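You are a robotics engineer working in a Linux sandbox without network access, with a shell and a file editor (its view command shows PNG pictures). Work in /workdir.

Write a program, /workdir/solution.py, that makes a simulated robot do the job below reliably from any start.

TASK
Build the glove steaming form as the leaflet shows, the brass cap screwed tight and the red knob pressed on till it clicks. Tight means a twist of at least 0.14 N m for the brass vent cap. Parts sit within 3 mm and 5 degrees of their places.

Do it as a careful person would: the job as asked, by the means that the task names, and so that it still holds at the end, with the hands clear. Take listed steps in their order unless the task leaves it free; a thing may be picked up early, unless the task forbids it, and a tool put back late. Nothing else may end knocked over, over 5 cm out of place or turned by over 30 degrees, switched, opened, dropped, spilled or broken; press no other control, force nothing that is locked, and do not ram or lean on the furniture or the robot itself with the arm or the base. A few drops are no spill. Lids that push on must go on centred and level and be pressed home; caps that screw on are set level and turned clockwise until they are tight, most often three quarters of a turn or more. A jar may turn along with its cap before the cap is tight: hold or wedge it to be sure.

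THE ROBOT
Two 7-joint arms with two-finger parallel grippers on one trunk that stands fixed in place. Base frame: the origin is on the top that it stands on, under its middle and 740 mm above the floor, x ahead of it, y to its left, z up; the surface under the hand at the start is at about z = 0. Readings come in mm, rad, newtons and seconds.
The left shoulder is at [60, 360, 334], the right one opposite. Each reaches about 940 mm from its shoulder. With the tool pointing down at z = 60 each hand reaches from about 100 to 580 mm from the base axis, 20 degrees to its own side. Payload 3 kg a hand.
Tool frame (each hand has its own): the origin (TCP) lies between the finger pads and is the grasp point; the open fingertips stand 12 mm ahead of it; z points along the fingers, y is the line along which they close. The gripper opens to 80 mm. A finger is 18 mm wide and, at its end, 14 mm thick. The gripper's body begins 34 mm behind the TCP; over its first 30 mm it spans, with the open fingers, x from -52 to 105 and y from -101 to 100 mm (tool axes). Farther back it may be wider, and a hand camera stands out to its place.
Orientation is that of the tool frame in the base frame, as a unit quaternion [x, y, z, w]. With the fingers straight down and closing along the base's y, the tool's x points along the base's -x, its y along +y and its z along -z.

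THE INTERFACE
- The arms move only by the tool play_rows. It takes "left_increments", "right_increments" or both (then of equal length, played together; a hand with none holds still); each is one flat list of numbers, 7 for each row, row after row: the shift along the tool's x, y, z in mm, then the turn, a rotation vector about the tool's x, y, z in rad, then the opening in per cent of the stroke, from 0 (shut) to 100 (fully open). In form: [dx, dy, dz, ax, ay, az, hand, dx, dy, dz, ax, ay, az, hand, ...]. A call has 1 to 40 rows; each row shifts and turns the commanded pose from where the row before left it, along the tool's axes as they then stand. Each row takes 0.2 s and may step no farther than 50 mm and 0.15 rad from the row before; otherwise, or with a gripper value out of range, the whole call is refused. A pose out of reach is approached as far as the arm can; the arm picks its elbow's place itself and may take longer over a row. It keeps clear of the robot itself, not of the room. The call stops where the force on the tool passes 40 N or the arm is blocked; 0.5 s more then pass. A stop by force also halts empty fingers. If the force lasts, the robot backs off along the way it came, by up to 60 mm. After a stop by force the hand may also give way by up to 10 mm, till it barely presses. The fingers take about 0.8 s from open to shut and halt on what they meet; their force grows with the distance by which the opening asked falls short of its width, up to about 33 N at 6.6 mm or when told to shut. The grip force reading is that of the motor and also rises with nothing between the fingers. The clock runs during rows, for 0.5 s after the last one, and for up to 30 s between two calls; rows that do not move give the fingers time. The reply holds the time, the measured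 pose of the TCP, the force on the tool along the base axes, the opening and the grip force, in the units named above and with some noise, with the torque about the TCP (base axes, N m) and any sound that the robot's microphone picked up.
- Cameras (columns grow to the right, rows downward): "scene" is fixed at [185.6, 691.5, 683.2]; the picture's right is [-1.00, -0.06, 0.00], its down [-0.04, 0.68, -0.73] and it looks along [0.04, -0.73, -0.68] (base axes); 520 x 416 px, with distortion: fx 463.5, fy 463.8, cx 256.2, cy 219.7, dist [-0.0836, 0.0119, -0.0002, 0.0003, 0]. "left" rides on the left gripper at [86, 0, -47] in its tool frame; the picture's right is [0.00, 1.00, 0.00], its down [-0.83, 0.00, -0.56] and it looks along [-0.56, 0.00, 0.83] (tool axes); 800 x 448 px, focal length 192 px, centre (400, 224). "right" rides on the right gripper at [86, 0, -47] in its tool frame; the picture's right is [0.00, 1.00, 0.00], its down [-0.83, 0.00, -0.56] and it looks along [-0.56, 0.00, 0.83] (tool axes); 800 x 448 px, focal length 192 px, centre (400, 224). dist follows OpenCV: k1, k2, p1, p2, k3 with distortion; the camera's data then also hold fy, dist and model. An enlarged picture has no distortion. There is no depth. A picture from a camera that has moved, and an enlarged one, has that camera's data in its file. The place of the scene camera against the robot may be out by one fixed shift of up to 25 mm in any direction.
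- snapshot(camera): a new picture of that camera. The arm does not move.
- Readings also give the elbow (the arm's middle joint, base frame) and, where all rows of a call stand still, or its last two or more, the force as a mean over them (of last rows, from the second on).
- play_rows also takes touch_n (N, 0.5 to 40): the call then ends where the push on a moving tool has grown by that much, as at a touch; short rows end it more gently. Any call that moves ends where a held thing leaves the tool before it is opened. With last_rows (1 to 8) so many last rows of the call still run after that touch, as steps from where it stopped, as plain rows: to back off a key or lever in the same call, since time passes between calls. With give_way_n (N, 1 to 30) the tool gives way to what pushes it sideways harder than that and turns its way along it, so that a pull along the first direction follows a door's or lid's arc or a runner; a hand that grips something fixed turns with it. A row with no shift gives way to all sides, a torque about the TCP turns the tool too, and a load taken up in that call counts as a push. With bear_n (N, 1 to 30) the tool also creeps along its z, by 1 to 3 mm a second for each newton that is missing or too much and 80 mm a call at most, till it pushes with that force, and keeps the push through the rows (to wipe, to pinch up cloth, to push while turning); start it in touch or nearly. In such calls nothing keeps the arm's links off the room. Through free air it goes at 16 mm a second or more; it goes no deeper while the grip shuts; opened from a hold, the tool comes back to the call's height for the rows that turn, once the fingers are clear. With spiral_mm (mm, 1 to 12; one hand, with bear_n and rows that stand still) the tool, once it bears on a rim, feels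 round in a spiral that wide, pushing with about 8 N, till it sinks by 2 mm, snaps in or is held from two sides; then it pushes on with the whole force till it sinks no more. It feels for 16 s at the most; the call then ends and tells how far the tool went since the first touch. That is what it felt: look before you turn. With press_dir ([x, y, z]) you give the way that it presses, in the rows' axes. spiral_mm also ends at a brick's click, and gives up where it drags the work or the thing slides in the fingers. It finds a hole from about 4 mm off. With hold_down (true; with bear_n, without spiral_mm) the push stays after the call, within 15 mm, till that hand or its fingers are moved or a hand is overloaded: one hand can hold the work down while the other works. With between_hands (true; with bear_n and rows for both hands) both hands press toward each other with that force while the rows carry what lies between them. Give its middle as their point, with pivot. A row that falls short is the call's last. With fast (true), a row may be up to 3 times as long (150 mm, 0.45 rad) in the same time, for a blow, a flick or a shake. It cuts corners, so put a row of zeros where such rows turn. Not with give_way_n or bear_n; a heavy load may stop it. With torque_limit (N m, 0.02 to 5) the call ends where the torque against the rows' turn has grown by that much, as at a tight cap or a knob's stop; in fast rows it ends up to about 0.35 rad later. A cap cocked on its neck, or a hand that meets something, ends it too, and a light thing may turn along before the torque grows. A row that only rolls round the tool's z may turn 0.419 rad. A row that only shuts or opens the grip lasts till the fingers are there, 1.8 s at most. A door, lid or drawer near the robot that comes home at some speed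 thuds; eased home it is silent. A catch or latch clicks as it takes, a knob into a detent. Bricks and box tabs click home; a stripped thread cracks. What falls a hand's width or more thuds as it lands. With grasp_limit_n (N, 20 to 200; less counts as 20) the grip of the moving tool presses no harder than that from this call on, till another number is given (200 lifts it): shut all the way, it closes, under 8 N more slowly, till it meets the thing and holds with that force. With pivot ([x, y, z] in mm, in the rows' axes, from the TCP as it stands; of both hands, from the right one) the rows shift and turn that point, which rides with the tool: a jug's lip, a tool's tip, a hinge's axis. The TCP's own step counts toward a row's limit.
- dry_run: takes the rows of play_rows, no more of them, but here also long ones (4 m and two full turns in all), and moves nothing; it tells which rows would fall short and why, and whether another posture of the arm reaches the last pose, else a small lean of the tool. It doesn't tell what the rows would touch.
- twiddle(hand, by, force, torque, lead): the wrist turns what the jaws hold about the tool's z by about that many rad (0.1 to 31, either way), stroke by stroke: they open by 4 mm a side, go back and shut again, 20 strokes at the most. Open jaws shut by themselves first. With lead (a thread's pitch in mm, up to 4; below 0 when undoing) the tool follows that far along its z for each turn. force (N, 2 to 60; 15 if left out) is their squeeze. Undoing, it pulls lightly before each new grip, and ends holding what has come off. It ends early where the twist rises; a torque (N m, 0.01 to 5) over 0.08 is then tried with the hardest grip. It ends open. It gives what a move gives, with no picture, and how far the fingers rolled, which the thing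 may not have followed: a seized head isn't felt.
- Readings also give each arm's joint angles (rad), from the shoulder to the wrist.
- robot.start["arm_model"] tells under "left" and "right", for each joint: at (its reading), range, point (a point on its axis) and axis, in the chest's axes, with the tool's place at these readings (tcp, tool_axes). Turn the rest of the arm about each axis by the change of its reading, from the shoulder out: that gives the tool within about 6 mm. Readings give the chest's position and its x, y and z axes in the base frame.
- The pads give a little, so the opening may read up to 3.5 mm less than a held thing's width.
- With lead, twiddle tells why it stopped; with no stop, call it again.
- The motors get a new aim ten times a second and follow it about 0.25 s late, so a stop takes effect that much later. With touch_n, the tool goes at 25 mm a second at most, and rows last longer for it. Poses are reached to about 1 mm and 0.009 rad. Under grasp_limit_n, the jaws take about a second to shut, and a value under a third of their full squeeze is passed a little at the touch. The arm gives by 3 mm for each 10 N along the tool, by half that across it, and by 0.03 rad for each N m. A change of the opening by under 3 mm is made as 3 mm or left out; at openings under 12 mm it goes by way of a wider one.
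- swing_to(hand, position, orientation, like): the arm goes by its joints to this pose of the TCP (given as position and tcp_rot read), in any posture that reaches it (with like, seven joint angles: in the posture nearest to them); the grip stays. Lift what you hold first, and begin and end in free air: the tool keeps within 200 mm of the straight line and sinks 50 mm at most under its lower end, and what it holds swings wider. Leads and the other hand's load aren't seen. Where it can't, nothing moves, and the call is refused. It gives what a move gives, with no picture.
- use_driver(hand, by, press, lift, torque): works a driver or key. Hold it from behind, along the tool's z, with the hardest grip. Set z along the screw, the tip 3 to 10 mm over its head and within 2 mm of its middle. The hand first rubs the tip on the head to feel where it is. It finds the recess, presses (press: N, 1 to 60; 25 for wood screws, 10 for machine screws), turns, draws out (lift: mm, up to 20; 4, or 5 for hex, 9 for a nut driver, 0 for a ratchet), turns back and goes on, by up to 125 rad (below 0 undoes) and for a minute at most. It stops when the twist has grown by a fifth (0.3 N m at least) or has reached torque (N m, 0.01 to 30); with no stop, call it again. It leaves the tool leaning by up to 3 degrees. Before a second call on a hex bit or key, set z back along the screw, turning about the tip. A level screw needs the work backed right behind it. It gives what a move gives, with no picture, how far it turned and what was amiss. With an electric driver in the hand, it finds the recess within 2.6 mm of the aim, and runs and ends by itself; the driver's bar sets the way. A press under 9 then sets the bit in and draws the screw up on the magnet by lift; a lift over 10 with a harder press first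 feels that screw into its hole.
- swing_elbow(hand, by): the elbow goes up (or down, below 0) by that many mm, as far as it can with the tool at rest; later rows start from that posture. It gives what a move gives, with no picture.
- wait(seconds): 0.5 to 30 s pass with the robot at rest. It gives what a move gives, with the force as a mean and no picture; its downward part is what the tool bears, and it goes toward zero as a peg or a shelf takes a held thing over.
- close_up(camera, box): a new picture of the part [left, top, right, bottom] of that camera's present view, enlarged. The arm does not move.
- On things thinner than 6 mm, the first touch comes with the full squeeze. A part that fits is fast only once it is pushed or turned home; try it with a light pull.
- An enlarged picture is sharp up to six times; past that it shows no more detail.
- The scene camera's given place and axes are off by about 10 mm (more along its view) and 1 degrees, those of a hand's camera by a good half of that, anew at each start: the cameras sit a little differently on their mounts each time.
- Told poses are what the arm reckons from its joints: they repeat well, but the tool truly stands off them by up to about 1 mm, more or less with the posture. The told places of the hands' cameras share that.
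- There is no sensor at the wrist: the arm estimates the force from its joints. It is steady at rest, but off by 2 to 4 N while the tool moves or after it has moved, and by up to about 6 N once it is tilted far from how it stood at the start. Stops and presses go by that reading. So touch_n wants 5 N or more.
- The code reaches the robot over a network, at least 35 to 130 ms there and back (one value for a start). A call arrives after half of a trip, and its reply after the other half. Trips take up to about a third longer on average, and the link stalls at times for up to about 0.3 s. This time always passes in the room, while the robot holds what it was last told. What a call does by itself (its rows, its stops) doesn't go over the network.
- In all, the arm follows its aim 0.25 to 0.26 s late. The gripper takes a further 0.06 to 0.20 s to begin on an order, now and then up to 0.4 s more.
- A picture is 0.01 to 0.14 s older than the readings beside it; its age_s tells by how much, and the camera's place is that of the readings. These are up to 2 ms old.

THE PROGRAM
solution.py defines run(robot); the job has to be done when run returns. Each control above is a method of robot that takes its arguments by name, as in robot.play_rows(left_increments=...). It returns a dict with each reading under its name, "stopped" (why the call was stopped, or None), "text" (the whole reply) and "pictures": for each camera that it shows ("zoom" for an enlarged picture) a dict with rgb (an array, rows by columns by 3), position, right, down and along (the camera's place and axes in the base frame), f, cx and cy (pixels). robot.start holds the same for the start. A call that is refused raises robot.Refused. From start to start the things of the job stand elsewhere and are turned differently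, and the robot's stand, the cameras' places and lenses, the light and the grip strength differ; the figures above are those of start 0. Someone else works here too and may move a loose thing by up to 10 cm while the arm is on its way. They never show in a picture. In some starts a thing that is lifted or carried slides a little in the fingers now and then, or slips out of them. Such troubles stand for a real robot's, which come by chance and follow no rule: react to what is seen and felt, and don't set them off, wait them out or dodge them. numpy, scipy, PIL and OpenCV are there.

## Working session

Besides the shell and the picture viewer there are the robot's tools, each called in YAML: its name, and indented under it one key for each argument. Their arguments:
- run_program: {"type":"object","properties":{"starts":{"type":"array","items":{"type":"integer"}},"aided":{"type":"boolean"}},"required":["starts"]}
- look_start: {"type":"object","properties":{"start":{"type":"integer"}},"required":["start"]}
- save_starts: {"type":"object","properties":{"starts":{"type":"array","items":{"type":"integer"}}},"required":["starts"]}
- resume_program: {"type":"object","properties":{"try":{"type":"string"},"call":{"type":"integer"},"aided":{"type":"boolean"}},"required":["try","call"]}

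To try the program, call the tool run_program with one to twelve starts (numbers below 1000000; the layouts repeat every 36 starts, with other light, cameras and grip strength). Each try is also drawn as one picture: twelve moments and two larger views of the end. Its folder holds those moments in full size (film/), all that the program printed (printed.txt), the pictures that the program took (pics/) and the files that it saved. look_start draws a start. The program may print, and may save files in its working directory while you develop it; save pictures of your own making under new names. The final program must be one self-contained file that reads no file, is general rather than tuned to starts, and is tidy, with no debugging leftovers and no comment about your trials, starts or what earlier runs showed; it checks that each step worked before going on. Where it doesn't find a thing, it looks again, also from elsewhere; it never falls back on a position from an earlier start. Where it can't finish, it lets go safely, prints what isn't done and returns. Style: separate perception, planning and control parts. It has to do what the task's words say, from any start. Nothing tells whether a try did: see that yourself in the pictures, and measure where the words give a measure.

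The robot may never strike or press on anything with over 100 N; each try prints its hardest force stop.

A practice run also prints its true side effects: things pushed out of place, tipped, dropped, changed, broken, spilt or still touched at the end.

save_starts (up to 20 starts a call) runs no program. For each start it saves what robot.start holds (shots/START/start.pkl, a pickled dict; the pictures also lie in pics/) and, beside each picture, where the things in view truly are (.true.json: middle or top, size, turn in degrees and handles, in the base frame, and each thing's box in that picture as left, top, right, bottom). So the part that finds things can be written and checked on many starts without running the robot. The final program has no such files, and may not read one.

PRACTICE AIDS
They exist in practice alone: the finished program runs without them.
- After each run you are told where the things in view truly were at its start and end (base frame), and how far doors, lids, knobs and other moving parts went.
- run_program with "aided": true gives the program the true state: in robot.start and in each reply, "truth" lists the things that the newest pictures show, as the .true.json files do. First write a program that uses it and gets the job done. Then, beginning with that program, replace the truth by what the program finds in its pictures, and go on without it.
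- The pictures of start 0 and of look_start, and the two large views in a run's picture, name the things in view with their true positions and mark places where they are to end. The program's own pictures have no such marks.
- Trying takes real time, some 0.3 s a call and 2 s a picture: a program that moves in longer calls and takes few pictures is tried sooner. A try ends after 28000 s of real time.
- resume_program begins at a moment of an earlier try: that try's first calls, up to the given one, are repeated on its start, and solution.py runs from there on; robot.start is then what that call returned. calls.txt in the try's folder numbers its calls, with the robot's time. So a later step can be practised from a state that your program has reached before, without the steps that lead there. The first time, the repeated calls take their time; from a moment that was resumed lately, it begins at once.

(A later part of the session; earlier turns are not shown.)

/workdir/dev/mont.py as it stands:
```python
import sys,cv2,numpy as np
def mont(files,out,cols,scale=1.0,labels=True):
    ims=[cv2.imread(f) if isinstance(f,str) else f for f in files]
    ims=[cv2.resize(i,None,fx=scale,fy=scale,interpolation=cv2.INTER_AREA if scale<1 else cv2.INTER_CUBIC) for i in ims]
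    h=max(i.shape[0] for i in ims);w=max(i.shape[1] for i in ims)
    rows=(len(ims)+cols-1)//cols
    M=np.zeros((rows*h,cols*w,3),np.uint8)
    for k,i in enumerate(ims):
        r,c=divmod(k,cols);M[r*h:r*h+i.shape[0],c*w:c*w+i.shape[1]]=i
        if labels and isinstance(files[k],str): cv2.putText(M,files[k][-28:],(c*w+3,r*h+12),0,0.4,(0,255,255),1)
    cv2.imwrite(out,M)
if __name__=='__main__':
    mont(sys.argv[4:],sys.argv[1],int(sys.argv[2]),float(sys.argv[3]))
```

```bash
cd /workdir; cat src/g_room.py; sed -n 1,400p src/h_grasps.py | head -c 16000
```

```text
# =============================================================================
# Planning: clearance and ways for one arm
# =============================================================================

# The table, its far rim and the camera pole; and how far the robot keeps its hands from the feet of its arms.
FIXTURES = solid((0, 0, -500), (4000, 4000, 1000)) + solid((1200, 0, 250), (1000, 4000, 500)) + POLE
ARM_KEEP_OUT = [part for y in (-355, 355) for part in rod(61, y, 0, 390, 198)]

# Spheres (x, y, z, radius) that cover the gripper's body and camera, in the tool's frame.
BODY_SPHERES = np.array(
    [(x, y, -41, 7) for x in (-13, 13) for y in np.linspace(-94, 94, 15)]
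    + [(0, y, -56, 22) for y in np.linspace(-80, 80, 9)] + [(0, y, -80, 31) for y in np.linspace(-70, 70, 7)]
    + [(x, y, -93, 12) for x in (-14, 14) for y in (-89, 89)]
    + [(x, y, z, 8) for x in (-44, -32) for y in (-8, 8) for z in (-53, -73)]
    + [(91.7, y, -65.3, 17) for y in (-4, 4)] + [(70, 0, -78, 14), (52, 0, -86, 14), (35, 0, -94, 14)]
    + [(0, 0, -128, 45)] + [(-k, side * k, -130, 26) for k in (30, 50) for side in (-1, 1)], float)
JAW_SPHERES = np.array([(x, y, z, 4.5) for x in (-4.3, 4.3) for y in (4.5, 10) for z in (-1.5, 7.5)]
                       + [(x * side, y, z, r) for side in (-1, 1) for x, y, z, r in
                          ((4.5, 14.5, -10, 5.5), (5, 19.5, -18.5, 5.5), (4, 19.5, -28, 7))])
NO_LOAD = np.zeros((0, 4))
FAR = 40.0          # a clearance beyond which more does not count


def jaw_spheres(opening):
    spheres = JAW_SPHERES + (0, opening / 2, 0, 0)
    return np.vstack([spheres, spheres * (1, -1, 1, 1)])


def load_spheres(shape, frame):
    """Spheres that outline a part held at a pose in the tool's frame."""
    edges = shape.edges[::max(1, len(shape.edges) // 30)]
    return np.c_[carry(frame, edges[:, :3]), edges[:, 6] + 1]


def arm_solids(arm, joints):
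    """An arm with its gripper, as something for the other arm to keep well clear of."""
    links = arm.links(joints)
    tool = links[6] @ arm.tool
    solids = [part for centre, radius in zip(arm.spheres(links), ARM_SPHERES[:, 4] + 25)
              for part in solid(centre, [2 * radius] * 3, radius, radius)]
    return solids + placed(tool, solid((0, 0, -70), (110, 204, 160), 20) + solid((70, 0, -75), (80, 30, 56)))


def gap(solids, centres, radii):
    if not len(radii):
        return np.full(centres.shape[:-2], FAR)
    return np.minimum((distance(solids, centres, FAR + radii.max()) - radii).min(-1), FAR)


def sphere_gap(centres, radii, others, other_radii):
    lengths = np.linalg.norm(centres[..., :, None, :] - others[..., None, :, :], axis=-1)
    return (lengths - radii[:, None] - other_radii).min((-1, -2))


def crowding(clearance, wanted):
    """A cost that rises as a clearance shrinks, and is infinite once it is gone."""
    with np.errstate(invalid="ignore"):
        return np.where(clearance > 0, np.clip(1 - clearance / wanted, 0, 1) ** 2, np.inf)


class Room:
    """The free space of one arm among the given solids."""

    def __init__(self, arm, solids):
        self.arm, self.solids = arm, FIXTURES + solids

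    def jaw_gap(self, tools, opening, load=NO_LOAD, more=()):
        spheres = np.vstack([jaw_spheres(opening), load])
        return gap(self.solids + ARM_FEET + list(more), carry(tools, spheres[:, :3]), spheres[:, 3])

    def body_gap(self, tools, more=()):
        centres = carry(tools, BODY_SPHERES[:, :3])
        return gap(self.solids + ARM_FEET + ARM_KEEP_OUT + list(more), centres, BODY_SPHERES[:, 3])

    def arm_gap(self, joints):
        """Clearance of the arm's links from the room, and of its far end and forearm from its own upper arm."""
        links = self.arm.links(joints)
        centres, radii = self.arm.spheres(links), ARM_SPHERES[:, 4]
        outer = np.r_[4:len(radii)]
        room = np.minimum(gap(self.solids, centres[..., outer, :], radii[outer]),
                          gap(ARM_FEET, centres[..., 15:, :], radii[15:]))
        large = BODY_SPHERES[BODY_SPHERES[:, 3] > 15]
        far = np.concatenate([centres[..., -6:, :], carry(links[..., 6, :, :] @ self.arm.tool, large[:, :3])], -2)
        own = sphere_gap(far, np.r_[radii[-6:], large[:, 3]], centres[..., :9, :], radii[:9])
        folded = sphere_gap(centres[..., 18:24, :], radii[18:24] + 13, centres[..., :4, :], radii[:4])
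        return np.minimum(room, np.minimum(own, folded))

    def blindness(self, eyes, point):
        """A cost for camera places that are too close to something, or from which a point is hidden."""
        rays = point + (eyes[:, None] - point) * np.linspace(0.1, 1, 16)[:, None]
        gaps = distance(self.solids, rays, FAR)
        return 2.0 * (gaps.min(1) < 1) + 6 * np.clip(1 - gaps[:, -1] / FAR, 0, 1) ** 2

    def strain(self, joints):
        """A cost for postures near a joint's end, stretched out or twisted."""
        slack = np.minimum(joints - self.arm.limits[:, 0], self.arm.limits[:, 1] - joints)
        cost = (3 * crowding(slack - 0.08, 0.45).sum(-1) + 3 * crowding(joints[..., 3] - 0.6, 0.4)
                + np.clip(joints[..., 0] - 1.0, 0, 0.2) * 3 + 0.15 * (np.abs(joints[..., 2]) + np.abs(joints[..., 4])))
        return np.nan_to_num(cost, nan=np.inf, posinf=np.inf)

    def reach(self, tools, moves=(), near=None):
        """For each tool pose the cost of its best posture and that posture, such that the arm can
        go on from there through the moves (each a stack of tool poses, one for each of the first)."""
        joints = self.arm.postures(tools)
        cost = self.strain(joints)
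        if near is not None:
            cost += 0.04 * np.nan_to_num(np.abs(joints - near).sum(-1))
        cost[cost > np.sort(cost, 1)[:, [29]]] = np.inf
        able = np.isfinite(cost)
        cost[able] += 2 * crowding(self.arm_gap(joints[able]) - 8, 30)
        order = np.argsort(cost, 1)[:, :5]
        joints, cost = np.take_along_axis(joints, order[..., None], 1), np.take_along_axis(cost, order, 1)
        rows, columns = np.nonzero(np.isfinite(cost))
        moved, worst = joints[rows, columns], np.zeros(len(rows))
        for targets in moves if len(rows) else ():
            before, moved = moved, self.arm.follow(moved, targets[rows])
            lost = ~(np.abs(moved - before).max(1) < 1.2)
            moved[lost] = before[lost]
            worst = np.maximum(worst, self.strain(moved) + 2 * crowding(self.arm_gap(moved) - 8, 30))
            worst[lost] = np.inf
        cost[rows, columns] = np.maximum(cost[rows, columns], worst) + 0.1 * cost[rows, columns]
        best = cost.argmin(1)
        return cost.min(1), joints[np.arange(len(tools)), best]

    def swing_gap(self, joints, opening, load):
        tools = self.arm.forward(joints)
        return np.minimum(np.minimum(self.jaw_gap(tools, opening, load), self.body_gap(tools)), self.arm_gap(joints))

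    def route(self, start, goal, opening, load=NO_LOAD):
        """Postures that lead from one posture to another, as clear of everything as can be; None if there are none."""
        for clearance, rounds in ((22.0, 16), (13.0, 30), (7.0, 60)):
            way = Router(self, np.array([start, goal]), opening, load, clearance).way(rounds)
            if way:
                return [stop for first, last in zip(way, way[1:]) for stop in self._split(first, last)]
        return None

    def _split(self, first, last):
        """A swing, halved until each piece keeps near its straight line."""
        shares = np.linspace(0, 1, 9)[:, None]
        places = self.arm.forward(first + shares * (last - first))[:, :3, 3]
        bow = np.linalg.norm(places - places[0] - shares * (places[-1] - places[0]), axis=1).max()
        if bow < 110 and places[:, 2].min() > places[[0, -1], 2].min() - 25:
            return [last]
        return self._split(first, (first + last) / 2) + self._split((first + last) / 2, last)


class Router:
    """Searches for swings between two postures that keep a clearance; near the ends they need only not get closer."""

    SWAY = np.array([310, 310, 220, 250, 125, 140, 60])     # about how far each joint moves the arm, for each rad

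    def __init__(self, room, ends, opening, load, clearance):
        self.arm, self.ends, self.clearance = room.arm, ends, clearance
        self.gaps = lambda joints: room.swing_gap(joints, opening, load)
        self.end_gaps = self.gaps(ends)

    def lengths(self, firsts, lasts):
        return np.linalg.norm((firsts[:, None] - lasts) * self.SWAY, axis=2)

    def free(self, joints):
        eased = self.end_gaps - 1.5 + (self.clearance / 80) ** 2 * np.abs(joints[:, None] - self.ends) @ self.SWAY
        return self.gaps(joints) > np.minimum(eased.min(1), self.clearance)

    def advance(self, firsts, lasts):
        """For each swing, the share of it that is free."""
        counts = (np.abs(lasts - firsts) @ self.SWAY / (0.8 * self.clearance)).astype(int) + 2
        free = self.free(np.vstack([np.linspace(first, last, count + 1)[1:] for first, last, count in zip(firsts, lasts, counts)]))
        return np.array([np.cumprod(part).mean() for part in np.split(free, np.cumsum(counts)[:-1])])

    def way(self, rounds):
        """Straight across or over raised stops if that will do, or else by exploring."""
        tools = self.arm.forward(self.ends)
        raised = [self.arm.follow(self.ends, shifted(tools, rise * Z), 10) for rise in (50, 110, 190, 280)]
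        stops = np.vstack(raised + [(first + last) / 2 for first, last in raised])
        stops = stops[self.arm.slack(stops) > 0.05]
        stops = np.vstack([self.ends, stops[self.free(stops)]])
        way = self.shortest(stops)
        chain = [] if way else self.explore(rounds)
        if chain:
            halves = np.add(chain[:-1], chain[1:]) / 2
            way = self.shortest(np.vstack([stops, chain[1:-1], halves])) or chain
        return way

    def shortest(self, stops):
        """The shortest free way from the first stop to the second; a swing is checked only once a way needs it."""
        lengths, checked = self.lengths(stops, stops) + 90, set()
        for _ in range(80):
            before, way = dijkstra(lengths, indices=1, return_predecessors=True)[1], [0]
            while before[way[-1]] >= 0:
                way.append(before[way[-1]])
            if way[-1] != 1:
                break
            new = np.array([pair for pair in zip(way, way[1:]) if pair not in checked], int).reshape(-1, 2)
            checked.update(map(tuple, new))
            blocked = new[self.advance(*stops[new.T]) < 1] if len(new) else new
            if not len(blocked):
                return list(stops[way])
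            lengths[blocked[:, 0], blocked[:, 1]] = lengths[blocked[:, 1], blocked[:, 0]] = np.inf
        return None

    def explore(self, rounds):
        """Grow a tree of free swings from each end till the two meet; returns the stops along them."""
        random, trees = np.random.default_rng(0), [[[end]] for end in self.ends]
        for _ in range(rounds):
            side = int(len(trees[1]) < len(trees[0]))
            tips = np.array([branch[-1] for branch in trees[side]])
            aims = tips[random.integers(len(tips), size=40)] + random.normal(0, 1, (40, 7)) * random.choice((30, 70, 150), (40, 1)) / self.SWAY
            grown = self.grow(trees[side], np.clip(aims, *(self.arm.limits + (0.08, -0.08)).T))
            grown = [branch for branch, _ in grown if branch][:6]
            met = self.grow(trees[1 - side], np.array([branch[-1] for branch in grown])) if grown else []
            for branch, (other, arrived) in zip(grown, met):
                if arrived:
                    return (branch + other[-2::-1])[::1 - 2 * side]
        return None

    def grow(self, tree, aims):
        """Extend the nearest branch toward each aim; returns each new branch and whether it arrived."""
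        tips = np.array([branch[-1] for branch in tree])
        lengths = self.lengths(aims, tips)
        nearest = lengths.argmin(1)
        shares = self.advance(tips[nearest], aims)
        shares = np.where(shares < 1, 0.7 * shares, 1.0)
        branches = [tree[index] + [tips[index] + share * (aim - tips[index])] if share * length > 15 or share == 1 else None
                    for index, share, aim, length in zip(nearest, shares, aims, lengths.min(1))]
        tree += [branch for branch in branches if branch]
        return list(zip(branches, shares == 1))


# =============================================================================
# Planning: grips, and where to take and to set a part
# =============================================================================

PAD_MIDDLE = 3.0            # how far the middle of the pads lies ahead of the TCP
FINGERTIP = 12.0            # how far the fingertips stand ahead of the TCP
HOVER = 60.0                # the height above a grip from which the hand goes straight down
SPINS = np.radians(np.arange(0, 360, 15))
TILTS = (0, 15, -15, 30, -30, 45, -45, 60, -60)
STROKES = np.radians((80, 55, 35))      # how far the wrist may turn the cap at a time
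LEEWAY = 40.0, np.radians(22)           # how far the base or the rack may be shifted and turned to make room


class Grip:
    """A way to hold a part: the tool's pose in the part's frame, the width held, and how awkward it is.

    The fingers come down at the start pose. Where that differs, they slide or turn the part as they shut."""

    def __init__(self, tool, width, opening, cost=0.0, start=None):
        self.tool, self.width, self.opening, self.cost = tool, width, min(opening, 80.0), cost
        self.start = tool if start is None else start

    def at(self, tool):
        return Grip(tool, self.width, self.opening)


def grip_at(point, width, tilt, spin=0, cost=0.0, play=18.0, roll=0, aside=0.0, skew=0):
    """The grip with the pads' middle at a point of the part. Angles are in degrees; a tilt above zero has the camera on top."""
    tilt, spin, roll, skew = np.radians((tilt, spin, roll, skew))
    pads = pose(point, turn(Z, spin) @ turn(Y, tilt) @ DOWN @ turn(Z, roll))
    tool, start = pads @ pose(-PAD_MIDDLE * Z), None
    if aside or skew:
        start = pose(point, turn(X, skew)) @ pose(np.negative(point)) @ tool @ pose(aside * Y)
        play += width / np.cos(skew) - width + 18 * abs(np.tan(skew)) + 2 * abs(aside)
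    return Grip(tool, width, width + play, cost + (abs(tilt) * 4 / np.pi + 0.6) * (tilt != 0) + 0.2 * (tilt < 0), start)


def over_table(size, tilt):
    """How far from the axis of a lying round part the pads' middle must be for their corners to clear the table."""
    corner = 9 * (abs(np.sin(np.radians(tilt))) + abs(np.cos(np.radians(tilt))))
    return np.sign(tilt) * max(0.0, corner + 3 - size / 2)


def digit_grips(size, length, rest):
    if rest == "upright":
        grips = [grip_at((0, 0, length - depth), size, tilt, cost=cost) for depth, cost in ((26, 0), (17, 0.4))
                 for tilt in TILTS + (52, -52, 75, 90)]
        return grips + [grip_at((over_table(size, tilt), 0, length - 24), size, tilt, cost=2) for tilt in (37, 45, 60, 75, -52, -60)]
    steep = (60, 75, 90, 110, 125, -60, -75, -90, -110, -125)
    ways = [(depth, tilt, {"cost": cost, "play": play}) for depth, cost, play in ((24, 0, 18), (17, 0.8, 10), (42, 1.5, 10))
            for tilt in (37, 45, -52) + steep]
    ways += [(depth, tilt, {"cost": 3, "play": 7, "aside": aside}) for depth in (24, 40, 15) for aside in (-20, 20) for tilt in steep]
    ways += [(depth, tilt, {"cost": 2 + skew / 15, "play": 7, "skew": side * skew})
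             for depth, skew in ((18, 22), (29, 22), (29, 35), (30, 45)) for side in (-1, 1) for tilt in steep]
    grips = [grip_at((over_table(size, tilt), 0, length - depth), size, tilt, **options) for depth, tilt, options in ways]
    return grips + [grip_at((over_table(size, tilt), 0, length / 2), length, tilt, cost=5, roll=90) for tilt in (90, -90) if length < 72]


def disc_grips(size, height, rest):
    low = height / 2 + 3.5
    if rest == "lying":
        return [grip_at((over_table(size, tilt), 0, low + 1), size, tilt) for tilt in (37, 45, 55, 75, 90, -45, -55, -75, -90)]
    if rest == "upside down":
        return [grip_at((0, 0, height - 15), size, tilt) for tilt in (135, 143, 127, -135, -143, -127)]
    grips = [grip_at((0, 0, low + rise), size, tilt, cost=rise / 3) for rise in (0, 2.5, 5, 7)
             for tilt in TILTS + (37, -37, 53) if rise < 3 or abs(tilt) > 20]
    return grips + [grip_at((0, 0, low + rise), size, tilt, cost=2 + rise / 3, play=8, aside=side * (36 - size / 2))
                    for rise, tilts in ((1, (0, 15)), (4, (30, 45, 50, -22, -30)), (6.5, (50, 55, -30))) for tilt in tilts for side in (-1, 1)]


def cuff_grips(rest):
    if rest == "upright":
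        grips = [grip_at((x, 0, 40.5), 32, tilt, spin, cost) for x, cost in ((0, 0), (-12, 2), (12, 2))
                 for tilt in TILTS for spin in (0, 180)]
        return grips + [grip_at((0, 0, 40.5), 64, tilt, spin, 2.5) for tilt in TILTS for spin in (90, 270)]
    height, tilts = (12, (125, 135, 145)) if rest == "upside down" else (29, (37, 45, 60, 75, 90))
    return [grip_at((0, 0, height), 66, side * tilt, spin) for tilt in tilts for side in (1, -1) for spin in (90, 270)]


def palm_grips(rest):
    if rest == "upright":
        return [grip_at((x, 0, z), 24, tilt, spin, cost) for x, z, cost in ((-4, 66, 0), (-22, 66, 1), (16, 66, 1), (-4, 75, 1))
                for tilt in TILTS for spin in (0, 180)]
    if rest in ("lying", "upside down"):
        height, tilts = (62, (37, 45, 60, 90)) if rest == "lying" else (24, (125, 135, 145))
        return [grip_at((-24, 0, height), 24, side * tilt, spin) for tilt in tilts for side in (1, -1) for spin in (0, 180)]
    return []


def grips_for(kind, rest):
    if kind in DIGITS:
        return digit_grips(*DIGITS[kind], rest)
    if kind in DISCS:
        return disc_grips(DISCS[kind], SHAPES[kind].height, rest)
    return cuff_grips(rest) if kind == "cuff" else palm_grips(rest)


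GRIPS = {(kind, rest): grips_for(kind, rest) for kind in RESTS for rest in RESTS[kind]}
GRIPS["base", "upright"] = [grip_at((-0.5, POST_ROW, 86), 39, tilt, spin) for tilt in TILTS for spin in (90, 270)]
GRIPS["rack", "upright"] = [grip_at((x, 0, 16), 50, tilt, spin, abs(x) / 100) for x in (-105, -45, 0, 45, 105)
                            for tilt in (0, 30, -30, 45, -45, 55, 65) for spin in (0, 180)]


def spun(thing, frame):
    """The poses that a part may have at a place: a round one may be turned at will."""
    return frame @ pose(rotation=turn(Z, SPINS)) if thing.round else frame[None]


class Station:
    """Where a hand works: the tool's pose, the part's pose, and the posture from which it comes down by the rise."""

    def __init__(self, cost=np.inf, tool=None, part=None, rise=0.0, joints=None):
        self.cost, self.tool, self.part, self.rise, self.joints = cost, tool, part, rise, joints
        self.stroke = self.opening = 0.0            # for turning, and for pressing


def best_station(room, thing, frames, grip, rise, sight, near=None, path=()):
    """The best of a part's poses at which the hand can come down by the rise, shut or open, and go up again.

    sight gives a height above the station, and a point that the camera should see from there;
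    path gives further poses for the tool to pass, in its own frame at the station."""
    tools = frames @ grip.start
    cost = np.where(tools[:, 2, 2] < 0.1, 0.0, np.inf)
    own = placed(frames[0], thing.shape.solids)
    onward = [tools @ step for step in path]
    lifts = [shifted(tools, height * Z) for height in np.linspace(0, rise, int(rise / 18) + 2)]
    for index, each in enumerate(lifts + onward):
        able = np.isfinite(cost)
        jaws = np.minimum(room.jaw_gap(each[able], grip.opening), room.jaw_gap(each[able], grip.width) + 1)
        body = room.body_gap(each[able], own if index < len(lifts) else ())
        cost[able] = np.maximum(cost[able], 1.5 * crowding(jaws - 0.7, 5) + 3 * crowding(body - 1.5, 10))
        if np.isinf(cost).all():
            return Station()
    if grip.start is not grip.tool:
        load = load_spheres(thing.shape, inverse(grip.tool))
        cost += crowding(gap(room.solids[1:] + ARM_FEET, carry(tools, load[:, :3]), load[:, 3]) + 1, 5)
    able = np.flatnonzero(np.isfinite(cost))
    if not len(able):
        return Station()
    cost[able] += room.blindness(carry(tools[able], MOUNT[:3, 3]) + sight[0] * Z, sight[1])
    moves = [each[able] for each in [lifts[len(lifts) // 2], tools] + onward[2::3]]
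    strain, joints = room.reach(lifts[-1][able], moves, near)
    best = np.argmin(cost[able] + strain)
    return Station(cost[able][best] + strain[best], tools[able][best], frames[able][best], rise, joints[best])


def pick_station(room, thing, grip, path=()):
    return best_station(room, thing, spun(thing, thing.frame), grip, HOVER, (HOVER, thing.middle), path=path)


def place_station(room, thing, grip, goal, near=None):
    held = Grip(grip.tool, grip.width, min(grip.width + 12, grip.opening))
    sight = (goal.travel + 4, goal.frame[:3, 3] + (goal.travel + 6) * Z)
    return best_station(room, thing, spun(thing, goal.frame), held, goal.travel + 35, sight, near)


def screw_station(room, cap, near):
    """From where to turn the cap, and by how much at a time."""
    stations = []
    for stroke in STROKES:
        path = pose(rotation=turn(Z, np.linspace(0, stroke, 10)[1:]))
        station = best_station(room, cap, spun(cap, cap.frame), Grip(pose(15.5 * Z, DOWN), 28, 40), 45, (45, cap.middle), near, path)
        station.cost, station.stroke = station.cost + 2 / stroke, stroke
        stations.append(station)
    return min(stations, key=lambda station: station.cost)


def press_station(room, thing, near):
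    """From where to press on the top of a part with the fingertips."""
    opening = 18.0 * (thing.kind == "cuff")         # astride the posts
    grip = Grip(pose((thing.shape.height + FINGERTIP) * Z, DOWN), opening, opening)
    station = best_station(room, thing, thing.frame @ pose(rotation=turn(Z, SPINS)), grip, 45, (45, thing.middle), near)
    station.opening = opening
    return station


def resting_places(room, thing, rest, spots, count=3):
    """Poses for a part that is to rest in a certain way, at the most open spots of the table."""
    room_at = np.minimum(*(distance(room.solids[1:] + ARM_FEET, spots + z * Z, 150.0) + z / 2 for z in (0, 50)))
    merit = room_at - 0.08 * np.linalg.norm(spots - (320, 0, 15), axis=1)
    angles = [0.0] if thing.round and rest == "upright" else SPINS[::3]
    frames = []
    for _ in range(count):
        spot = spots[merit.argmax()]
        merit[np.linalg.norm(spots - spot, axis=1) < 110] = -np.inf
        frames += [pose((*spot[:2], 0), turn(Z, angle)) @ RESTS[thing.kind][rest] for angle in angles]
    return frames


def useful_rests(thing):
    """The ways of resting from which a part can be brought to the form, the best first."""
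    if thing.kind in DIGITS:
        return ["lying"]
    return ["upright"] if thing.upright else [rest for rest in ("upright", "lying", "lying back") if rest in RESTS[thing.kind]]


class Goal:
    """Where a thing is to go, how deep it slides in there, and whether that is its place on the form."""

    def __init__(self, frame, travel=0.0, final=False):
        self.frame, self.travel, self.final = frame, travel, final


class Transfer:
    """One hand's plan to take a thing and set it at a goal."""

    def __init__(self, cost=np.inf, thing=None, hand=None, grip=None, pick=None, goal=None):
        self.cost, self.thing, self.hand, self.grip, self.pick, self.goal = cost, thing, hand, grip, pick, goal


class Carrier:
    """Finds how the hands can move one thing through the given rooms."""

    def __init__(self, rooms, thing, spots, handicap, banned):
        self.rooms, self.thing, self.spots, self._picks = rooms, thing, spots, {}
        self.choices = sorted(((grip.cost + handicap[hand], hand, grip) for hand in rooms for grip in GRIPS[thing.kind, thing.rest]
                               if (hand, grip) not in banned), key=lambda choice: choice[0])

    def pick(self, hand, grip):
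        if (hand, grip) not in self._picks:
            self._picks[hand, grip] = pick_station(self.rooms[hand], self.thing, grip)
        return self._picks[hand, grip]

    def direct(self, goal, limit=np.inf):
        """The cheapest transfer by either hand that costs less than the limit."""
        best = Transfer()
        for cost, hand, grip in self.choices:
            if cost + 0.3 < limit and cost + self.pick(hand, grip).cost < limit:
                pick = self.pick(hand, grip)
                cost += pick.cost + place_station(self.rooms[hand], self.thing, grip, goal, pick.joints).cost
                if cost < limit:
                    best, limit = Transfer(cost, self.thing, hand, grip, pick, goal), cost
        return best

    def endings(self, goal, rest):
        """The hands and grips that can set the part at a goal once it rests in a certain way, the cheapest first."""
        choices = [(grip.cost + place_station(room, self.thing, grip, goal).cost, hand, grip)
                   for hand, room in self.rooms.items() for grip in GRIPS[self.thing.kind, rest] if grip.start is grip.tool]
        return sorted((choice for choice in choices if choice[0] < np.inf), key=lambda choice: choice[0])[:24]

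    def cheapest_pick(self, choices, thing):
        best = np.inf
        for cost, hand, grip in choices:
            if cost + 0.3 < best:
                best = min(best, cost + pick_station(self.rooms[hand], thing, grip).cost)
        return best

    def hardship(self, goal):
        """How awkward it is at best to take the part, plus how awkward to set it."""
        taking = self.cheapest_pick(self.choices, self.thing)
        return taking if taking == np.inf else taking + (self.endings(goal, useful_rests(self.thing)[0]) + [(np.inf,)])[0][0]

    def places(self, rest):
        return resting_places(self.rooms[HANDS[0]], self.thing, rest, self.spots)

    def aside(self):
        """A transfer to any free spot."""
        best = Transfer(14.0)
        for frame in self.places(useful_rests(self.thing)[0])[::1 if self.thing.kind in DISCS else 3]:
            best = min(best, self.direct(Goal(frame), best.cost), key=lambda plan: plan.cost)
        return best

    def toward(self, goal):
        """The transfer to a goal; or where that is awkward, to a free spot from which it is easier."""
        best = self.direct(goal)
        total = best.cost
        for rest in useful_rests(self.thing) if total > 8 and any(each.cost < np.inf for each in self._picks.values()) else ():
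            endings = self.endings(goal, rest)
            onward = [(self.cheapest_pick(endings, Thing(self.thing.kind, frame)) + 3, frame) for frame in self.places(rest)]
            for second, frame in sorted(onward, key=lambda pair: pair[0]):
                first = self.direct(Goal(frame), 2 * (total - second - 0.3)) if second < total else Transfer()
                if first.hand:
                    best, total = first, first.cost / 2 + second
        return best

    def drag(self, frame):
        """The cheapest way to drag the thing over the table to a pose."""
        best, way = Transfer(), between(self.thing.frame, frame, np.linspace(0, 1, 7)[1:])
        for cost, hand, grip in self.choices:
            if cost + self.pick(hand, grip).cost < best.cost:
                pick = pick_station(self.rooms[hand], self.thing, grip, inverse(self.thing.frame @ grip.tool) @ way @ grip.tool)
                best = min(best, Transfer(cost + pick.cost, self.thing, hand, grip, pick, Goal(frame)), key=lambda plan: plan.cost)
        return best


class Planner:
    """Decides what to move next, so that a part gets to its place."""

    def __init__(self, world, arms):
        self.world, self.arms = world, arms
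        self.parks = {hand: Room(arm, []).reach(pose([(200, arm.side * 700, 420)], turn(Z, arm.side * 1.1) @ DOWN))[1][0]
                      for hand, arm in arms.items()}
        self.parked = {hand: arm_solids(arms[other], self.parks[other]) for hand, other in (HANDS, HANDS[::-1])}
        self.banned, self.dragged, self.favourite = set(), set(), HANDS[0]

    def room(self, hand, *without):
        """A hand's free space once the other one i
```

```bash
cd /workdir; sed -n 1,400p src/h_grasps.py | tail -c +16001; cat src/i_control.py
```

```text
s out of the way."""
        return Room(self.arms[hand], self.world.solids(*without) + self.parked[hand])

    def carrier(self, thing, *gone):
        handicap = {hand: 0.7 * (hand != self.favourite) + sum(banned == hand for banned, _ in self.banned) for hand in HANDS}
        return Carrier({hand: self.room(hand, thing, *gone) for hand in HANDS}, thing, self.world.spots, handicap, self.banned)

    def goal(self, seat, travel):
        return Goal(self.world.base.frame @ pose(seat), travel, True)

    def viewpoint(self, hand, x, y):
        """The posture with a hand's camera high over a place, looking at the table's middle strip."""
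        pitch = np.arcsin(-MOUNT[0, 2]) - np.arctan2(370 - x, 470)
        tools = pose((x, y, 470), turn(Z, np.radians([0, -15, 15])) @ turn(Y, pitch) @ DOWN) @ pose(-MOUNT[:3, 3])
        costs, joints = self.room(hand).reach(tools)
        return joints[np.argmin(costs + (0, 1, 1))]

    def put_down(self, hand, part, grip, near, goal=None):
        """The station at which a held part can be set on the table: at a goal, or else anywhere."""
        room, rests = self.room(hand), useful_rests(part) + ["lying"] * (not part.upright)
        goals = [goal] * bool(goal) + [Goal(frame) for rest in rests for frame in resting_places(room, part, rest, self.world.spots)]
        best = Station()
        for goal in goals:
            if best.cost > 6:
                best = min(best, place_station(room, part, grip, goal, near), key=lambda station: station.cost)
        return best

    def plan(self, part, seat, travel):
        """The next transfer: of the part itself, or else of something that stands in its way."""
        def hardship(*gone):
            return self.carrier(part, *gone).hardship(self.goal(seat, travel))

        plan = self.carrier(part).toward(self.goal(seat, travel))
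        if plan.cost < 10:
            return plan
        bound = hardship() - 1.5
        for blockers in self.blockers(part):
            cost = hardship(*blockers) + 1.5 * len(blockers) if bound > 6 else np.inf
            other = self.carrier(blockers[0]).aside() if cost < bound else Transfer()
            if other.hand:
                plan, bound = other, cost
        for thing in [thing for thing in self.world.loose if thing.kind == "rack"] + [self.world.base] * (len(self.world.mounted) < 4):
            if bound > 12 and (thing is self.world.base or hardship(thing, *self.world.riders(thing)) < bound - 4):
                drag = self.make_room(thing, hardship)
                if drag.cost < bound:
                    plan, bound = drag, drag.cost
        return plan

    def blockers(self, part):
        """Groups of parts that may be in the way to a part, each in the order in which to clear it."""
        near = sorted((thing for thing in self.world.loose if thing.kind in RESTS and thing is not part),
                      key=lambda thing: np.linalg.norm(thing.middle - part.middle))
        return [[near[index] for index in group] for group in ([0], [1], [2], [0, 1], [0, 2], [0, 1, 2], [0, 1, 2, 3])
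                if group[-1] < len(near)]

    def make_room(self, thing, hardship):
        """A small drag of the base or the rack, after which a part is easier to handle; each is dragged once at most."""
        riders, home = self.world.riders(thing), thing.frame
        others, carrier = self.world.solids(thing, *riders) + POLE + ARM_FEET, self.carrier(thing, *riders)
        carrier.thing = Thing(thing.kind, home, self.world.laden(thing, riders))
        frames = [shifted(home, LEEWAY[0] * turn(Z, way) @ X) @ pose(rotation=turn(Z, LEEWAY[1] * spin))
                  for way in SPINS[::3] for spin in (0, -1, 1) if thing.kind not in self.dragged]
        gaps = [distance(others, carry(between(home, frame, (0.5, 1)), thing.shape.edges[:, :3]), FAR).min() for frame in frames]
        best = Transfer()
        for index in np.argsort(gaps)[::-1]:
            drag = carrier.drag(frames[index]) if gaps[index] > 6 and best.cost > 9 else Transfer()
            if drag.hand:
                self.world.move(thing, frames[index])
                drag.thing, drag.cost = thing, 3 + drag.cost / 2 + hardship()
                self.world.move(thing, home)
                best = min(best, drag, key=lambda plan: plan.cost)
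        return best


# =============================================================================
# Control: one arm
# =============================================================================

DETAIL = 4.5                # pixels for each mm, at most, in a close look


class Trouble(Exception):
    """A step that did not work."""


class Lost(Trouble):
    """A thing that is not where it was last seen."""


class Hand:
    """The readings, moves and camera of one arm."""

    def __init__(self, robot, name):
        self.robot, self.name, self.mount = robot, name, MOUNT
        self.arm = Kinematics(robot.start, name)
        self.part = self.grip = None                    # what the hand holds, and how
        self.tries = 0                                  # how often it has tried to mount the part with this grip
        self.own_view = None                            # the camera's picture of the open fingers
        self._note(robot.start)
        self.order = min(100.0, self.width / 0.8)       # the opening last asked for, in per cent

    def _note(self, reply):
        self.tool = pose(reply[self.name + "_position"], Rotation.from_quat(reply[self.name + "_tcp_rot"]).as_matrix())
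        self.joints = np.array(reply[self.name + "_joint angles"])
        self.width = reply[self.name + "_grip_width"]
        self.twist = reply[self.name + "_torque"][2]
        self.stopped, self.heard = reply.get("stopped"), str(reply.get("heard", ""))
        return not self.stopped

    @property
    def held(self):
        """The pose of the part in the hand."""
        return self.tool @ inverse(self.grip.tool)

    @property
    def has_part(self):
        """Whether the opening still fits the part that was taken."""
        return -4.5 < self.width - self.grip.width < 3

    @property
    def load(self):
        return load_spheres(self.part.shape, inverse(self.grip.tool)) if self.part else NO_LOAD

    @property
    def jaws(self):
        return placed(self.tool, jaw_solids(self.width))

    @property
    def holding(self):
        """The solids of the part in the hand."""
        return placed(self.held, self.part.shape.solids) if self.part else []

    def _flat(self, steps):
        return {self.name + "_increments": [float(value) for step in steps for value in (*step, self.order)]}

    def play(self, steps, **options):
        """Play rows; False if they were stopped."""
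        return all(self._note(self.robot.play_rows(**self._flat(steps[first:first + 40]), **options))
                   for first in range(0, len(steps), 40))

    def _steps(self, targets, pace, spin=0.12):
        steps, here = [], self.tool
        for target in targets:
            whole = difference(here, target)
            count = int(max(np.linalg.norm(whole[:3]) / pace, np.linalg.norm(whole[3:5]) / 0.08, abs(whole[5]) / spin)) + 1
            for there in between(here, target, np.arange(1, count + 1) / count):
                steps.append(difference(here, there))
                here = there
        return steps

    def try_move(self, *targets, pace=25.0, spin=0.12, **options):
        """Go along straight lines through the tool poses, by so many mm a row; False if the move was stopped."""
        return self.play(self._steps(targets, pace, spin), **options)

    def move(self, *targets, **options):
        if not self.try_move(*targets, **options):
            raise Trouble(f"the {self.name} hand was stopped: {self.stopped}")

    def settle(self, target):
        """Go to a tool pose as exactly as the arm can."""
        for _ in range(3):
            self.move(target, pace=15.0)
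            if np.linalg.norm(difference(self.tool, target) * (1, 1, 1, 50, 50, 50)) < 0.4:
                break

    def ease(self, target, pace=5.0):
        """Go down to a tool pose, feeling for anything in the way; False if something is."""
        if not self.try_move(shifted(target, Z), pace=pace, touch_n=10):
            return False
        self.settle(target)
        return True

    def rise(self, height, **options):
        self.move(shifted(self.tool, (0, 0, height)), **options)

    def twiddle(self, angle):
        """One clockwise stroke on a cap; False if it met the twist of a tight one."""
        free = self._note(self.robot.twiddle(hand=self.name, by=float(angle), force=15, torque=0.2, lead=1.5))
        self.order = self.width / 0.8
        return free

    def bear(self, force, **options):
        """Press straight down with a force."""
        return self.play([np.zeros(6)] * 8, bear_n=force, press_dir=(-self.tool[2, :3]).tolist(), **options)

    def can_reach(self, *targets):
        return "every row is in reach" in self.robot.dry_run(**self._flat(self._steps(targets, 20.0)))["text"]

    def open_to(self, width, **options):
        self.order = float(np.clip(width / 0.8, 0, 100))
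        self.play([np.zeros(6)], **options)

    def shut(self, force=200):
        self.open_to(0, grasp_limit_n=force)

    def swing(self, joints, halvings=2):
        """Go to a posture. Where the robot refuses the swing, go half way first, and the last piece by rows."""
        tool = self.arm.forward(joints)
        try:
            if not self._note(self.robot.swing_to(hand=self.name, position=tool[:3, 3].tolist(), like=joints.tolist(),
                                                  orientation=Rotation.from_matrix(tool[:3, :3]).as_quat().tolist())):
                raise Trouble(f"the {self.name} arm was stopped: {self.stopped}")
        except self.robot.Refused:
            if halvings:
                self.swing((self.joints + joints) / 2, halvings - 1)
                self.swing(joints, halvings - 1)
            else:
                self.move(*self.arm.forward(np.linspace(self.joints, joints, 5)[1:]))

    def wait(self, seconds=0.5):
        self._note(self.robot.wait(seconds=seconds))

    def _shot(self, left, top, zoom):
        width, height = WIDTH / zoom, HEIGHT / zoom
        left, top = float(np.clip(left, 0, WIDTH - width)), float(np.clip(top, 0, HEIGHT - height))
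        return self.robot.close_up(camera=self.name, box=[left, top, left + width, top + height])["pictures"]["zoom"]

    def overview(self):
        """Four enlarged pictures of what lies beyond the fingers, joined into one."""
        zoom = 3.5
        shots = [[self._shot(WIDTH / 2 + column * WIDTH / zoom, 52 + row * HEIGHT / zoom, zoom) for column in (-1, 0)]
                 for row in (0, 1)]
        rgb = join(*(join(left["rgb"], right["rgb"], 1) for left, right in shots), 0)
        return Picture({**shots[0][0], "rgb": rgb}, self.tool[:3, 3], self.mount, self.jaws + self.holding)

    def look(self, points, border, near=()):
        """An enlarged picture of these points, with at least so many mm around them."""
        local = carry(inverse(self.tool @ self.mount), np.atleast_2d(points))
        depth = np.maximum(local[:, 2:], 30.0)
        pixels, around = local[:, :2] / depth * FOCAL + (WIDTH / 2, HEIGHT / 2), border * FOCAL / depth
        low, high = np.maximum((pixels - around).min(0), 0), np.minimum((pixels + around).max(0), (WIDTH, HEIGHT))
        zoom = np.clip(min(*(WIDTH, HEIGHT) / np.maximum(high - low, 1), DETAIL * depth.mean() / FOCAL), 1.0, 6.0)
        return Picture(self._shot(*(low + high - np.array((WIDTH, HEIGHT)) / zoom) / 2, zoom), self.tool[:3, 3], self.mount, near)

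    def calibrate(self):
        """Find the camera's true place on the tool; False if the fingers did not show clearly."""
        self.own_view = Picture(self._shot(210, 235, 2.1), self.tool[:3, 3], MOUNT)
        found = find_mount(self.own_view, self.width)
        self.mount = inverse(found.frame) @ self.own_view.frame
        return found.share > 0.75
```

```bash
cd /workdir; cat dev/stub.py dev/env.py dev/truth.py dev/hooks.py; cat dev/p_drop.py | head -70; ls runs/037_start116 | head; grep -n "left the tool\|force" runs/037_start116/calls.txt | head; tail -3 runs/037_start116/calls.txt | cut -c1-200
```

```text
USE_TRUTH=True
exec(open('/workdir/dev/env.py').read());exec(open('/workdir/dev/truth.py').read());exec(compile(open('/workdir/dev/hooks.py').read(),'hooks','exec'))
import sys,glob,pickle,time,os
sys.path.insert(0,'/workdir/dev')
for _f in sorted(glob.glob('/workdir/src/*.py')): exec(compile(open(_f).read(),_f,'exec'))
from mont import mont
np.set_printoptions(precision=2,suppress=True,linewidth=170)
def overlay(pic,shape,frame,others=(),scale=1.0,im=None):
    if im is None: im=cv2.resize(pic.rgb[...,::-1].astype(np.uint8),None,fx=scale,fy=scale,interpolation=cv2.INTER_CUBIC)
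    pts,tan=visible_edges(shape,frame,pic,others)
    if not len(pts): return im
    px,n=pic.across(carry(frame,pts),tan@frame[:3,:3].T)
    d,w=find_edges(pic,px,n,2)
    for p,dd,ww in zip(px,d,w):
        cv2.circle(im,tuple(np.round(((p+.5)*scale-.5)*8).astype(int)),10,(0,255,0) if abs(dd)<1.3 and ww>.3 else (255,0,255),-1,cv2.LINE_AA,3)
    return im
def load_pic(d):
    p=Picture.__new__(Picture);rgb=cv2.imdecode(d['png'],1)
    Picture.__init__(p,dict(right=X,down=Y,along=Z,f=d['focal'],cx=d['centre'][0]+.5,cy=d['centre'][1]+.5,rgb=rgb),np.zeros(3),np.eye(4));p.tool,p.frame=d['tool'],d['frame']
    if 'blocked' in d: p.blocked=cv2.imdecode(d['blocked'],0)>0
    return p
def load_fit(run,n):
    o=pickle.load(open(f'/workdir/runs/{run}/s{n:03d}.pkl','rb'));o['shape']=Shape(o['shape'][0],[o['shape'][1]]);o['pic']=load_pic(o['pic']);return o
KIND={'glove form base':'base','cuff block':'cuff','palm plate':'palm','valve knob':'knob','brass vent cap':'cap','thick thumb':'thumb','finger rack':'rack'}
def from_truth(T):
    things=[];clutter=[]
    for t in T:
        k=KIND.get(t['name'],t['name']);F=pose([*t['centre'][:2],t['foot_top_z'][0]*(t['foot_top_z'][0]>2)],turn(Z,np.radians(t['yaw'])))
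        if k not in SHAPES: clutter+=solid(t['centre'],t['size'],rotation=F[:3,:3]);continue
        if k=='palm': F=F@pose([13,0,0])
        if t['tilt']>80: F=F@pose([0,0,t['size'][0]/2],turn(Z,1.5*np.pi)@turn(Y,np.pi/2))@pose([0,0,-t['size'][2]/2])
        things.append(Thing(k,F))
    return things,clutter
# dev-only logging around the real program
import traceback,functools
DEG=np.array([1,1,1,57.3,57.3,57.3]);ST={'t':0,'n':0,'truth':{}}
_note=Hand._note
def note(s,r):
    ST['t']=r['time'];ST['F']=r[s.name+'_force'];ok=_note(s,r)
    if s.stopped and 'as much as was asked' not in s.stopped or 'heard' in r['text']: print(f"    t={r['time']:.0f} {s.name[0]} {s.tool[:3,3].round()} F={ST['F']} w={s.width} heard={s.heard!r}",(s.stopped or '')[:90])
    return ok
Hand._note=note
_search=search
def search(shape,frame,axes,picture,steps,spread,others):
    f=_search(shape,frame,axes,picture,steps,spread,others);f.o=dict(shape=(shape.solids,shape.edges),frame=frame,axes=axes,steps=steps,spread=spread,others=others);return f
def logged(fn):
    def g(thing,*a):
        f=fn(thing,*a);who=sys._getframe(1).f_code.co_name
        if who=='adjust_cameras': return f
        frame,pic=a[:2] if who=='see_held' else (thing.frame,a[0]);axes=f.o['axes'];ST['n']+=1
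        d=difference(axes,f.frame@inverse(frame)@axes)*DEG
        print(f"    #{ST['n']} {who[4:]} {' '.join(f'{v:.1f}' for v in d)} s{f.share:.2f} n{f.count}")
        pickle.dump({**f.o,'frame':frame,'kind':thing.kind,'who':who,'found':f.frame,'share':f.share,'pic':dump(pic)},open(f"s{ST['n']:03d}.pkl",'wb'));return f
    return g
find_on_table,find_in_hand,find_seated=map(logged,(find_on_table,find_in_hand,find_seated))
def dump(p): return dict(png=cv2.imencode('.png',p.rgb.astype(np.uint8))[1],blocked=cv2.imencode('.png',p.blocked.astype(np.uint8))[1],tool=p.tool,frame=p.frame,focal=p.focal,centre=p.centre)
def trace(cls,name,fmt=lambda r,*a:''):
    f=getattr(cls,name)
    @functools.wraps(f)
    def g(*a,**k):
        t=time.process_time();t0=ST['t'];r=f(*a,**k);print(f"t={t0:.0f}..{ST['t']:.0f} cpu {time.process_time()-t:.1f} {name}",fmt(r,*a));return r
    setattr(cls,name,g)
tilt=lambda g:f'{np.degrees(np.arctan2(np.hypot(*g.tool[2,:2])*np.sign(g.tool[2,0]),-g.tool[2,2])):.0f}'+'*'*(g.start is not g.tool)
trace(Planner,'plan',lambda r,*a:f'== {r.thing.kind} {r.thing.rest.replace("upright","")} {r.hand} tilt {tilt(r.grip)} cost {r.cost:.1f} final {r.goal.final}' if r.hand else 'none')
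trace(Job,'grasp',lambda r,j,*a:f'{r} w={j.active.width}');trace(Job,'lower',lambda r,*a:f'proud {r:.1f}');trace(Job,'screw');trace(Job,'press',lambda r,*a:f'{r[0]:.1f} {r[1]}');trace(Job,'survey');trace(Job,'set_aside');trace(Job,'drag')
trace(Job,'see_seated',lambda r,j,p,s:f'{p.kind} {r:.1f}')
trace(Hand,'calibrate',lambda r,h:f'{r} {difference(MOUNT,h.mount)*DEG}')
_swing=Hand.swing
def swing(s,j,halvings=2):
    rob=s.robot
    if halvings<2: return _swing(s,j,halvings)
    class R:
        Refused=rob.Refused
        def __getattr__(_,k): return getattr(rob,k)
        def swing_to(_,**k):
            try: return rob.swing_to(**k)
            except rob.Refused as e: print('  REF',s.name[0],s.joints,np.array(k['like']),np.array(k['position']).round(),str(e)[:200]);raise
    s.robot=R()
    try: _swing(s,j,halvings)
    finally: s.robot=rob
    if np.abs(s.joints-j).max()>.25: print('  OFF',s.name[0],j,s.joints)
Hand.swing=swing
_can=Hand.can_reach
def can_reach(s,*T):
    ok=_can(s,*T)
    if not ok: print('    noreach',T[-1][:3,3],T[-1][:3,0],s.joints,s.robot.dry_run(**s._flat(s._steps(T,20.)))['text'][:200])
    return ok
Hand.can_reach=can_reach
_open=Hand.open_to
def open_to(s,w,**o):
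    a=s.twist;_open(s,w,**o)
    if w==40: print(f'tw{a-s.twist:.2f}',end=' ')
Hand.open_to=open_to
_shot=Hand._shot
def shot(s,l,t,z):
    if not ST.get('aided'): return _shot(s,l,t,z)
    class R:
        def close_up(_,**k):
            r=rob.close_up(**k)
            for x in r['truth']: ST['truth'][x['name'],tuple(x['centre'])]=x
            return r
    rob=s.robot;s.robot=R()
    try: return _shot(s,l,t,z)
    finally: s.robot=rob
Hand._shot=shot
_survey=Job.survey
def survey(j): ST['truth']={};_survey(j)
Job.survey=survey
_update=World.update
def update(w,views,wanted):
    pictures=[p for v in views for p in v[1:]]
    ST['sv']=ST.get('sv',0)+1;T=list(ST['truth'].values())
    pickle.dump(dict(pics=[(dump(p),None) for p in pictures],truth=T,close=[(dump(v[0]),len(v)-1) for v in views],wanted=wanted,base=w.base and w.base.frame,mounted=[(t.kind,t.frame) for t in w.mounted]),open(f"survey{ST['sv']}.pkl",'wb'))
    m=_update(w,views,wanted);left=list(wanted);tr=from_truth(T)[0];err=[]
    for t in w.loose+([w.base] if w.base else []):
        if t.kind in left: left.remove(t.kind)
        e=min([np.linalg.norm(x.middle-t.middle) for x in tr if x.kind==t.kind],default=0)
        if e>4+6*(t.kind=='leaflet'): err.append(f'{t.kind} e{e:.0f}')
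    pickle.dump(dict(loose=[(t.kind,t.frame) for t in w.loose],base=w.base and w.base.frame,clutter=w.clutter,spots=w.spots,mounted=len(w.mounted)),open(f"world{ST['sv']}.pkl",'wb'))
    if left+m+err: print('  SURVEY missing',left+m,err)
    return m
World.update=update
_run=run
def run(robot):
    ST['aided']='truth' in robot.start;keep=sys.stdout;sys.stdout=open('log.txt','w',buffering=1)
    try: _run(robot)
    except Exception: print(traceback.format_exc()[-1500:]);print('EXC',file=keep)
    finally: sys.stdout=keep
    L=open('log.txt').read().split('\n');print(' / '.join(l[l.find('Trying')+14:][:60] if 'Trying' in l else l[:150] for l in L if 'Trying' in l or l.startswith(('Stopped','The '))))
exec(open('/workdir/dev/stub.py').read())
def _run(robot):
    n=int(os.getcwd().split('start')[-1]);R=np.random.default_rng(n)
    job=Job(robot);job.prepare();job.survey();w=job.world
    for step in (0,1,2,3,5,6):
        kind,seat,travel=STEPS[step]
        try:
            part=[t for t in w.loose if t.kind==kind][0]
            for _ in range(3):
                plan=job.planner.plan(part,seat,travel)
                if plan.thing is part and job.grasp(plan): break
            else: continue
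            h=job.active;job.lift(h,part)
            st=place_station(job.planner.room(h.name),part,h.grip,job.planner.goal(seat,travel),h.joints)
            if st.cost<np.inf:
                o=job.other(h);way=[h.joints]+Room(h.arm,w.solids()+arm_solids(o.arm,o.joints)).route(h.joints,st.joints,h.width,h.load)
                u=R.uniform(0,len(way)-1);k=int(u)
                for q in way[1:k+1]+[way[k]+(u-k)*(way[k+1]-way[k])]: h.swing(q)
            print('DROP',kind,h.held[:3,3].round(),np.degrees(np.arccos(h.held[2,2])).round())
            h.order=60;d=np.r_[h.tool[:3,:3].T@np.r_[R.normal(0,8,2),0],R.normal(0,.03,3)]
            h.play([d]*3);h.part=h.grip=None;h.open_to(80);h.rise(50)
        except Trouble as e: print('T',e);job.back_off()
    for _ in range(2):
        try: job.survey()
        except Trouble as e: print('T',e)
    out=[];T=[t for t in ST['truth'].values()];seen=set()
    for t in T:
        k=KIND.get(t['name'],t['name'])
        if k not in('cap','knob','cuff','palm') or k in seen: continue
        seen.add(k);print('FELL',k,t['centre'],t['size'],t['yaw'],t['tilt'],t['foot_top_z'])
        for tilt in (0,45,-45):
            try:
                ch=[]
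                for name in HANDS:
                    tools=pose(np.add(t['centre'],(0,0,t['size'][2]/2+55)),turn(Z,SPINS)@turn(Y,np.radians(tilt))@DOWN);room=job.planner.room(name)
                    c,q=room.reach(tools);c=c+crowding(np.minimum(room.body_gap(tools),room.jaw_gap(tools,80))-5,20)+room.blindness(carry(tools,MOUNT[:3,3]),np.array(t['centre']));ch.append((c.min()+(name!=job.active.name),name,q[c.argmin()]))
                c,name,q=min(ch,key=lambda x:x[0]);h=job.hands[name]
                if c==np.inf: continue
                job.travel(h,q);s=max(t['size'])/2
                p=h.look(np.array(t['centre'])+grid((-s,s),(-s,s),(0,)),16,h.jaws);out.append((k,tilt,t,dump(p)))
            except Trouble as e: print('T',e)
    pickle.dump(out,open('fell.pkl','wb'))
calls.txt
film
film.png
pics
printed.txt
solution.py
423 642.0 s close_up
424 642.1 s close_up
425 651.6 s swing_to
```

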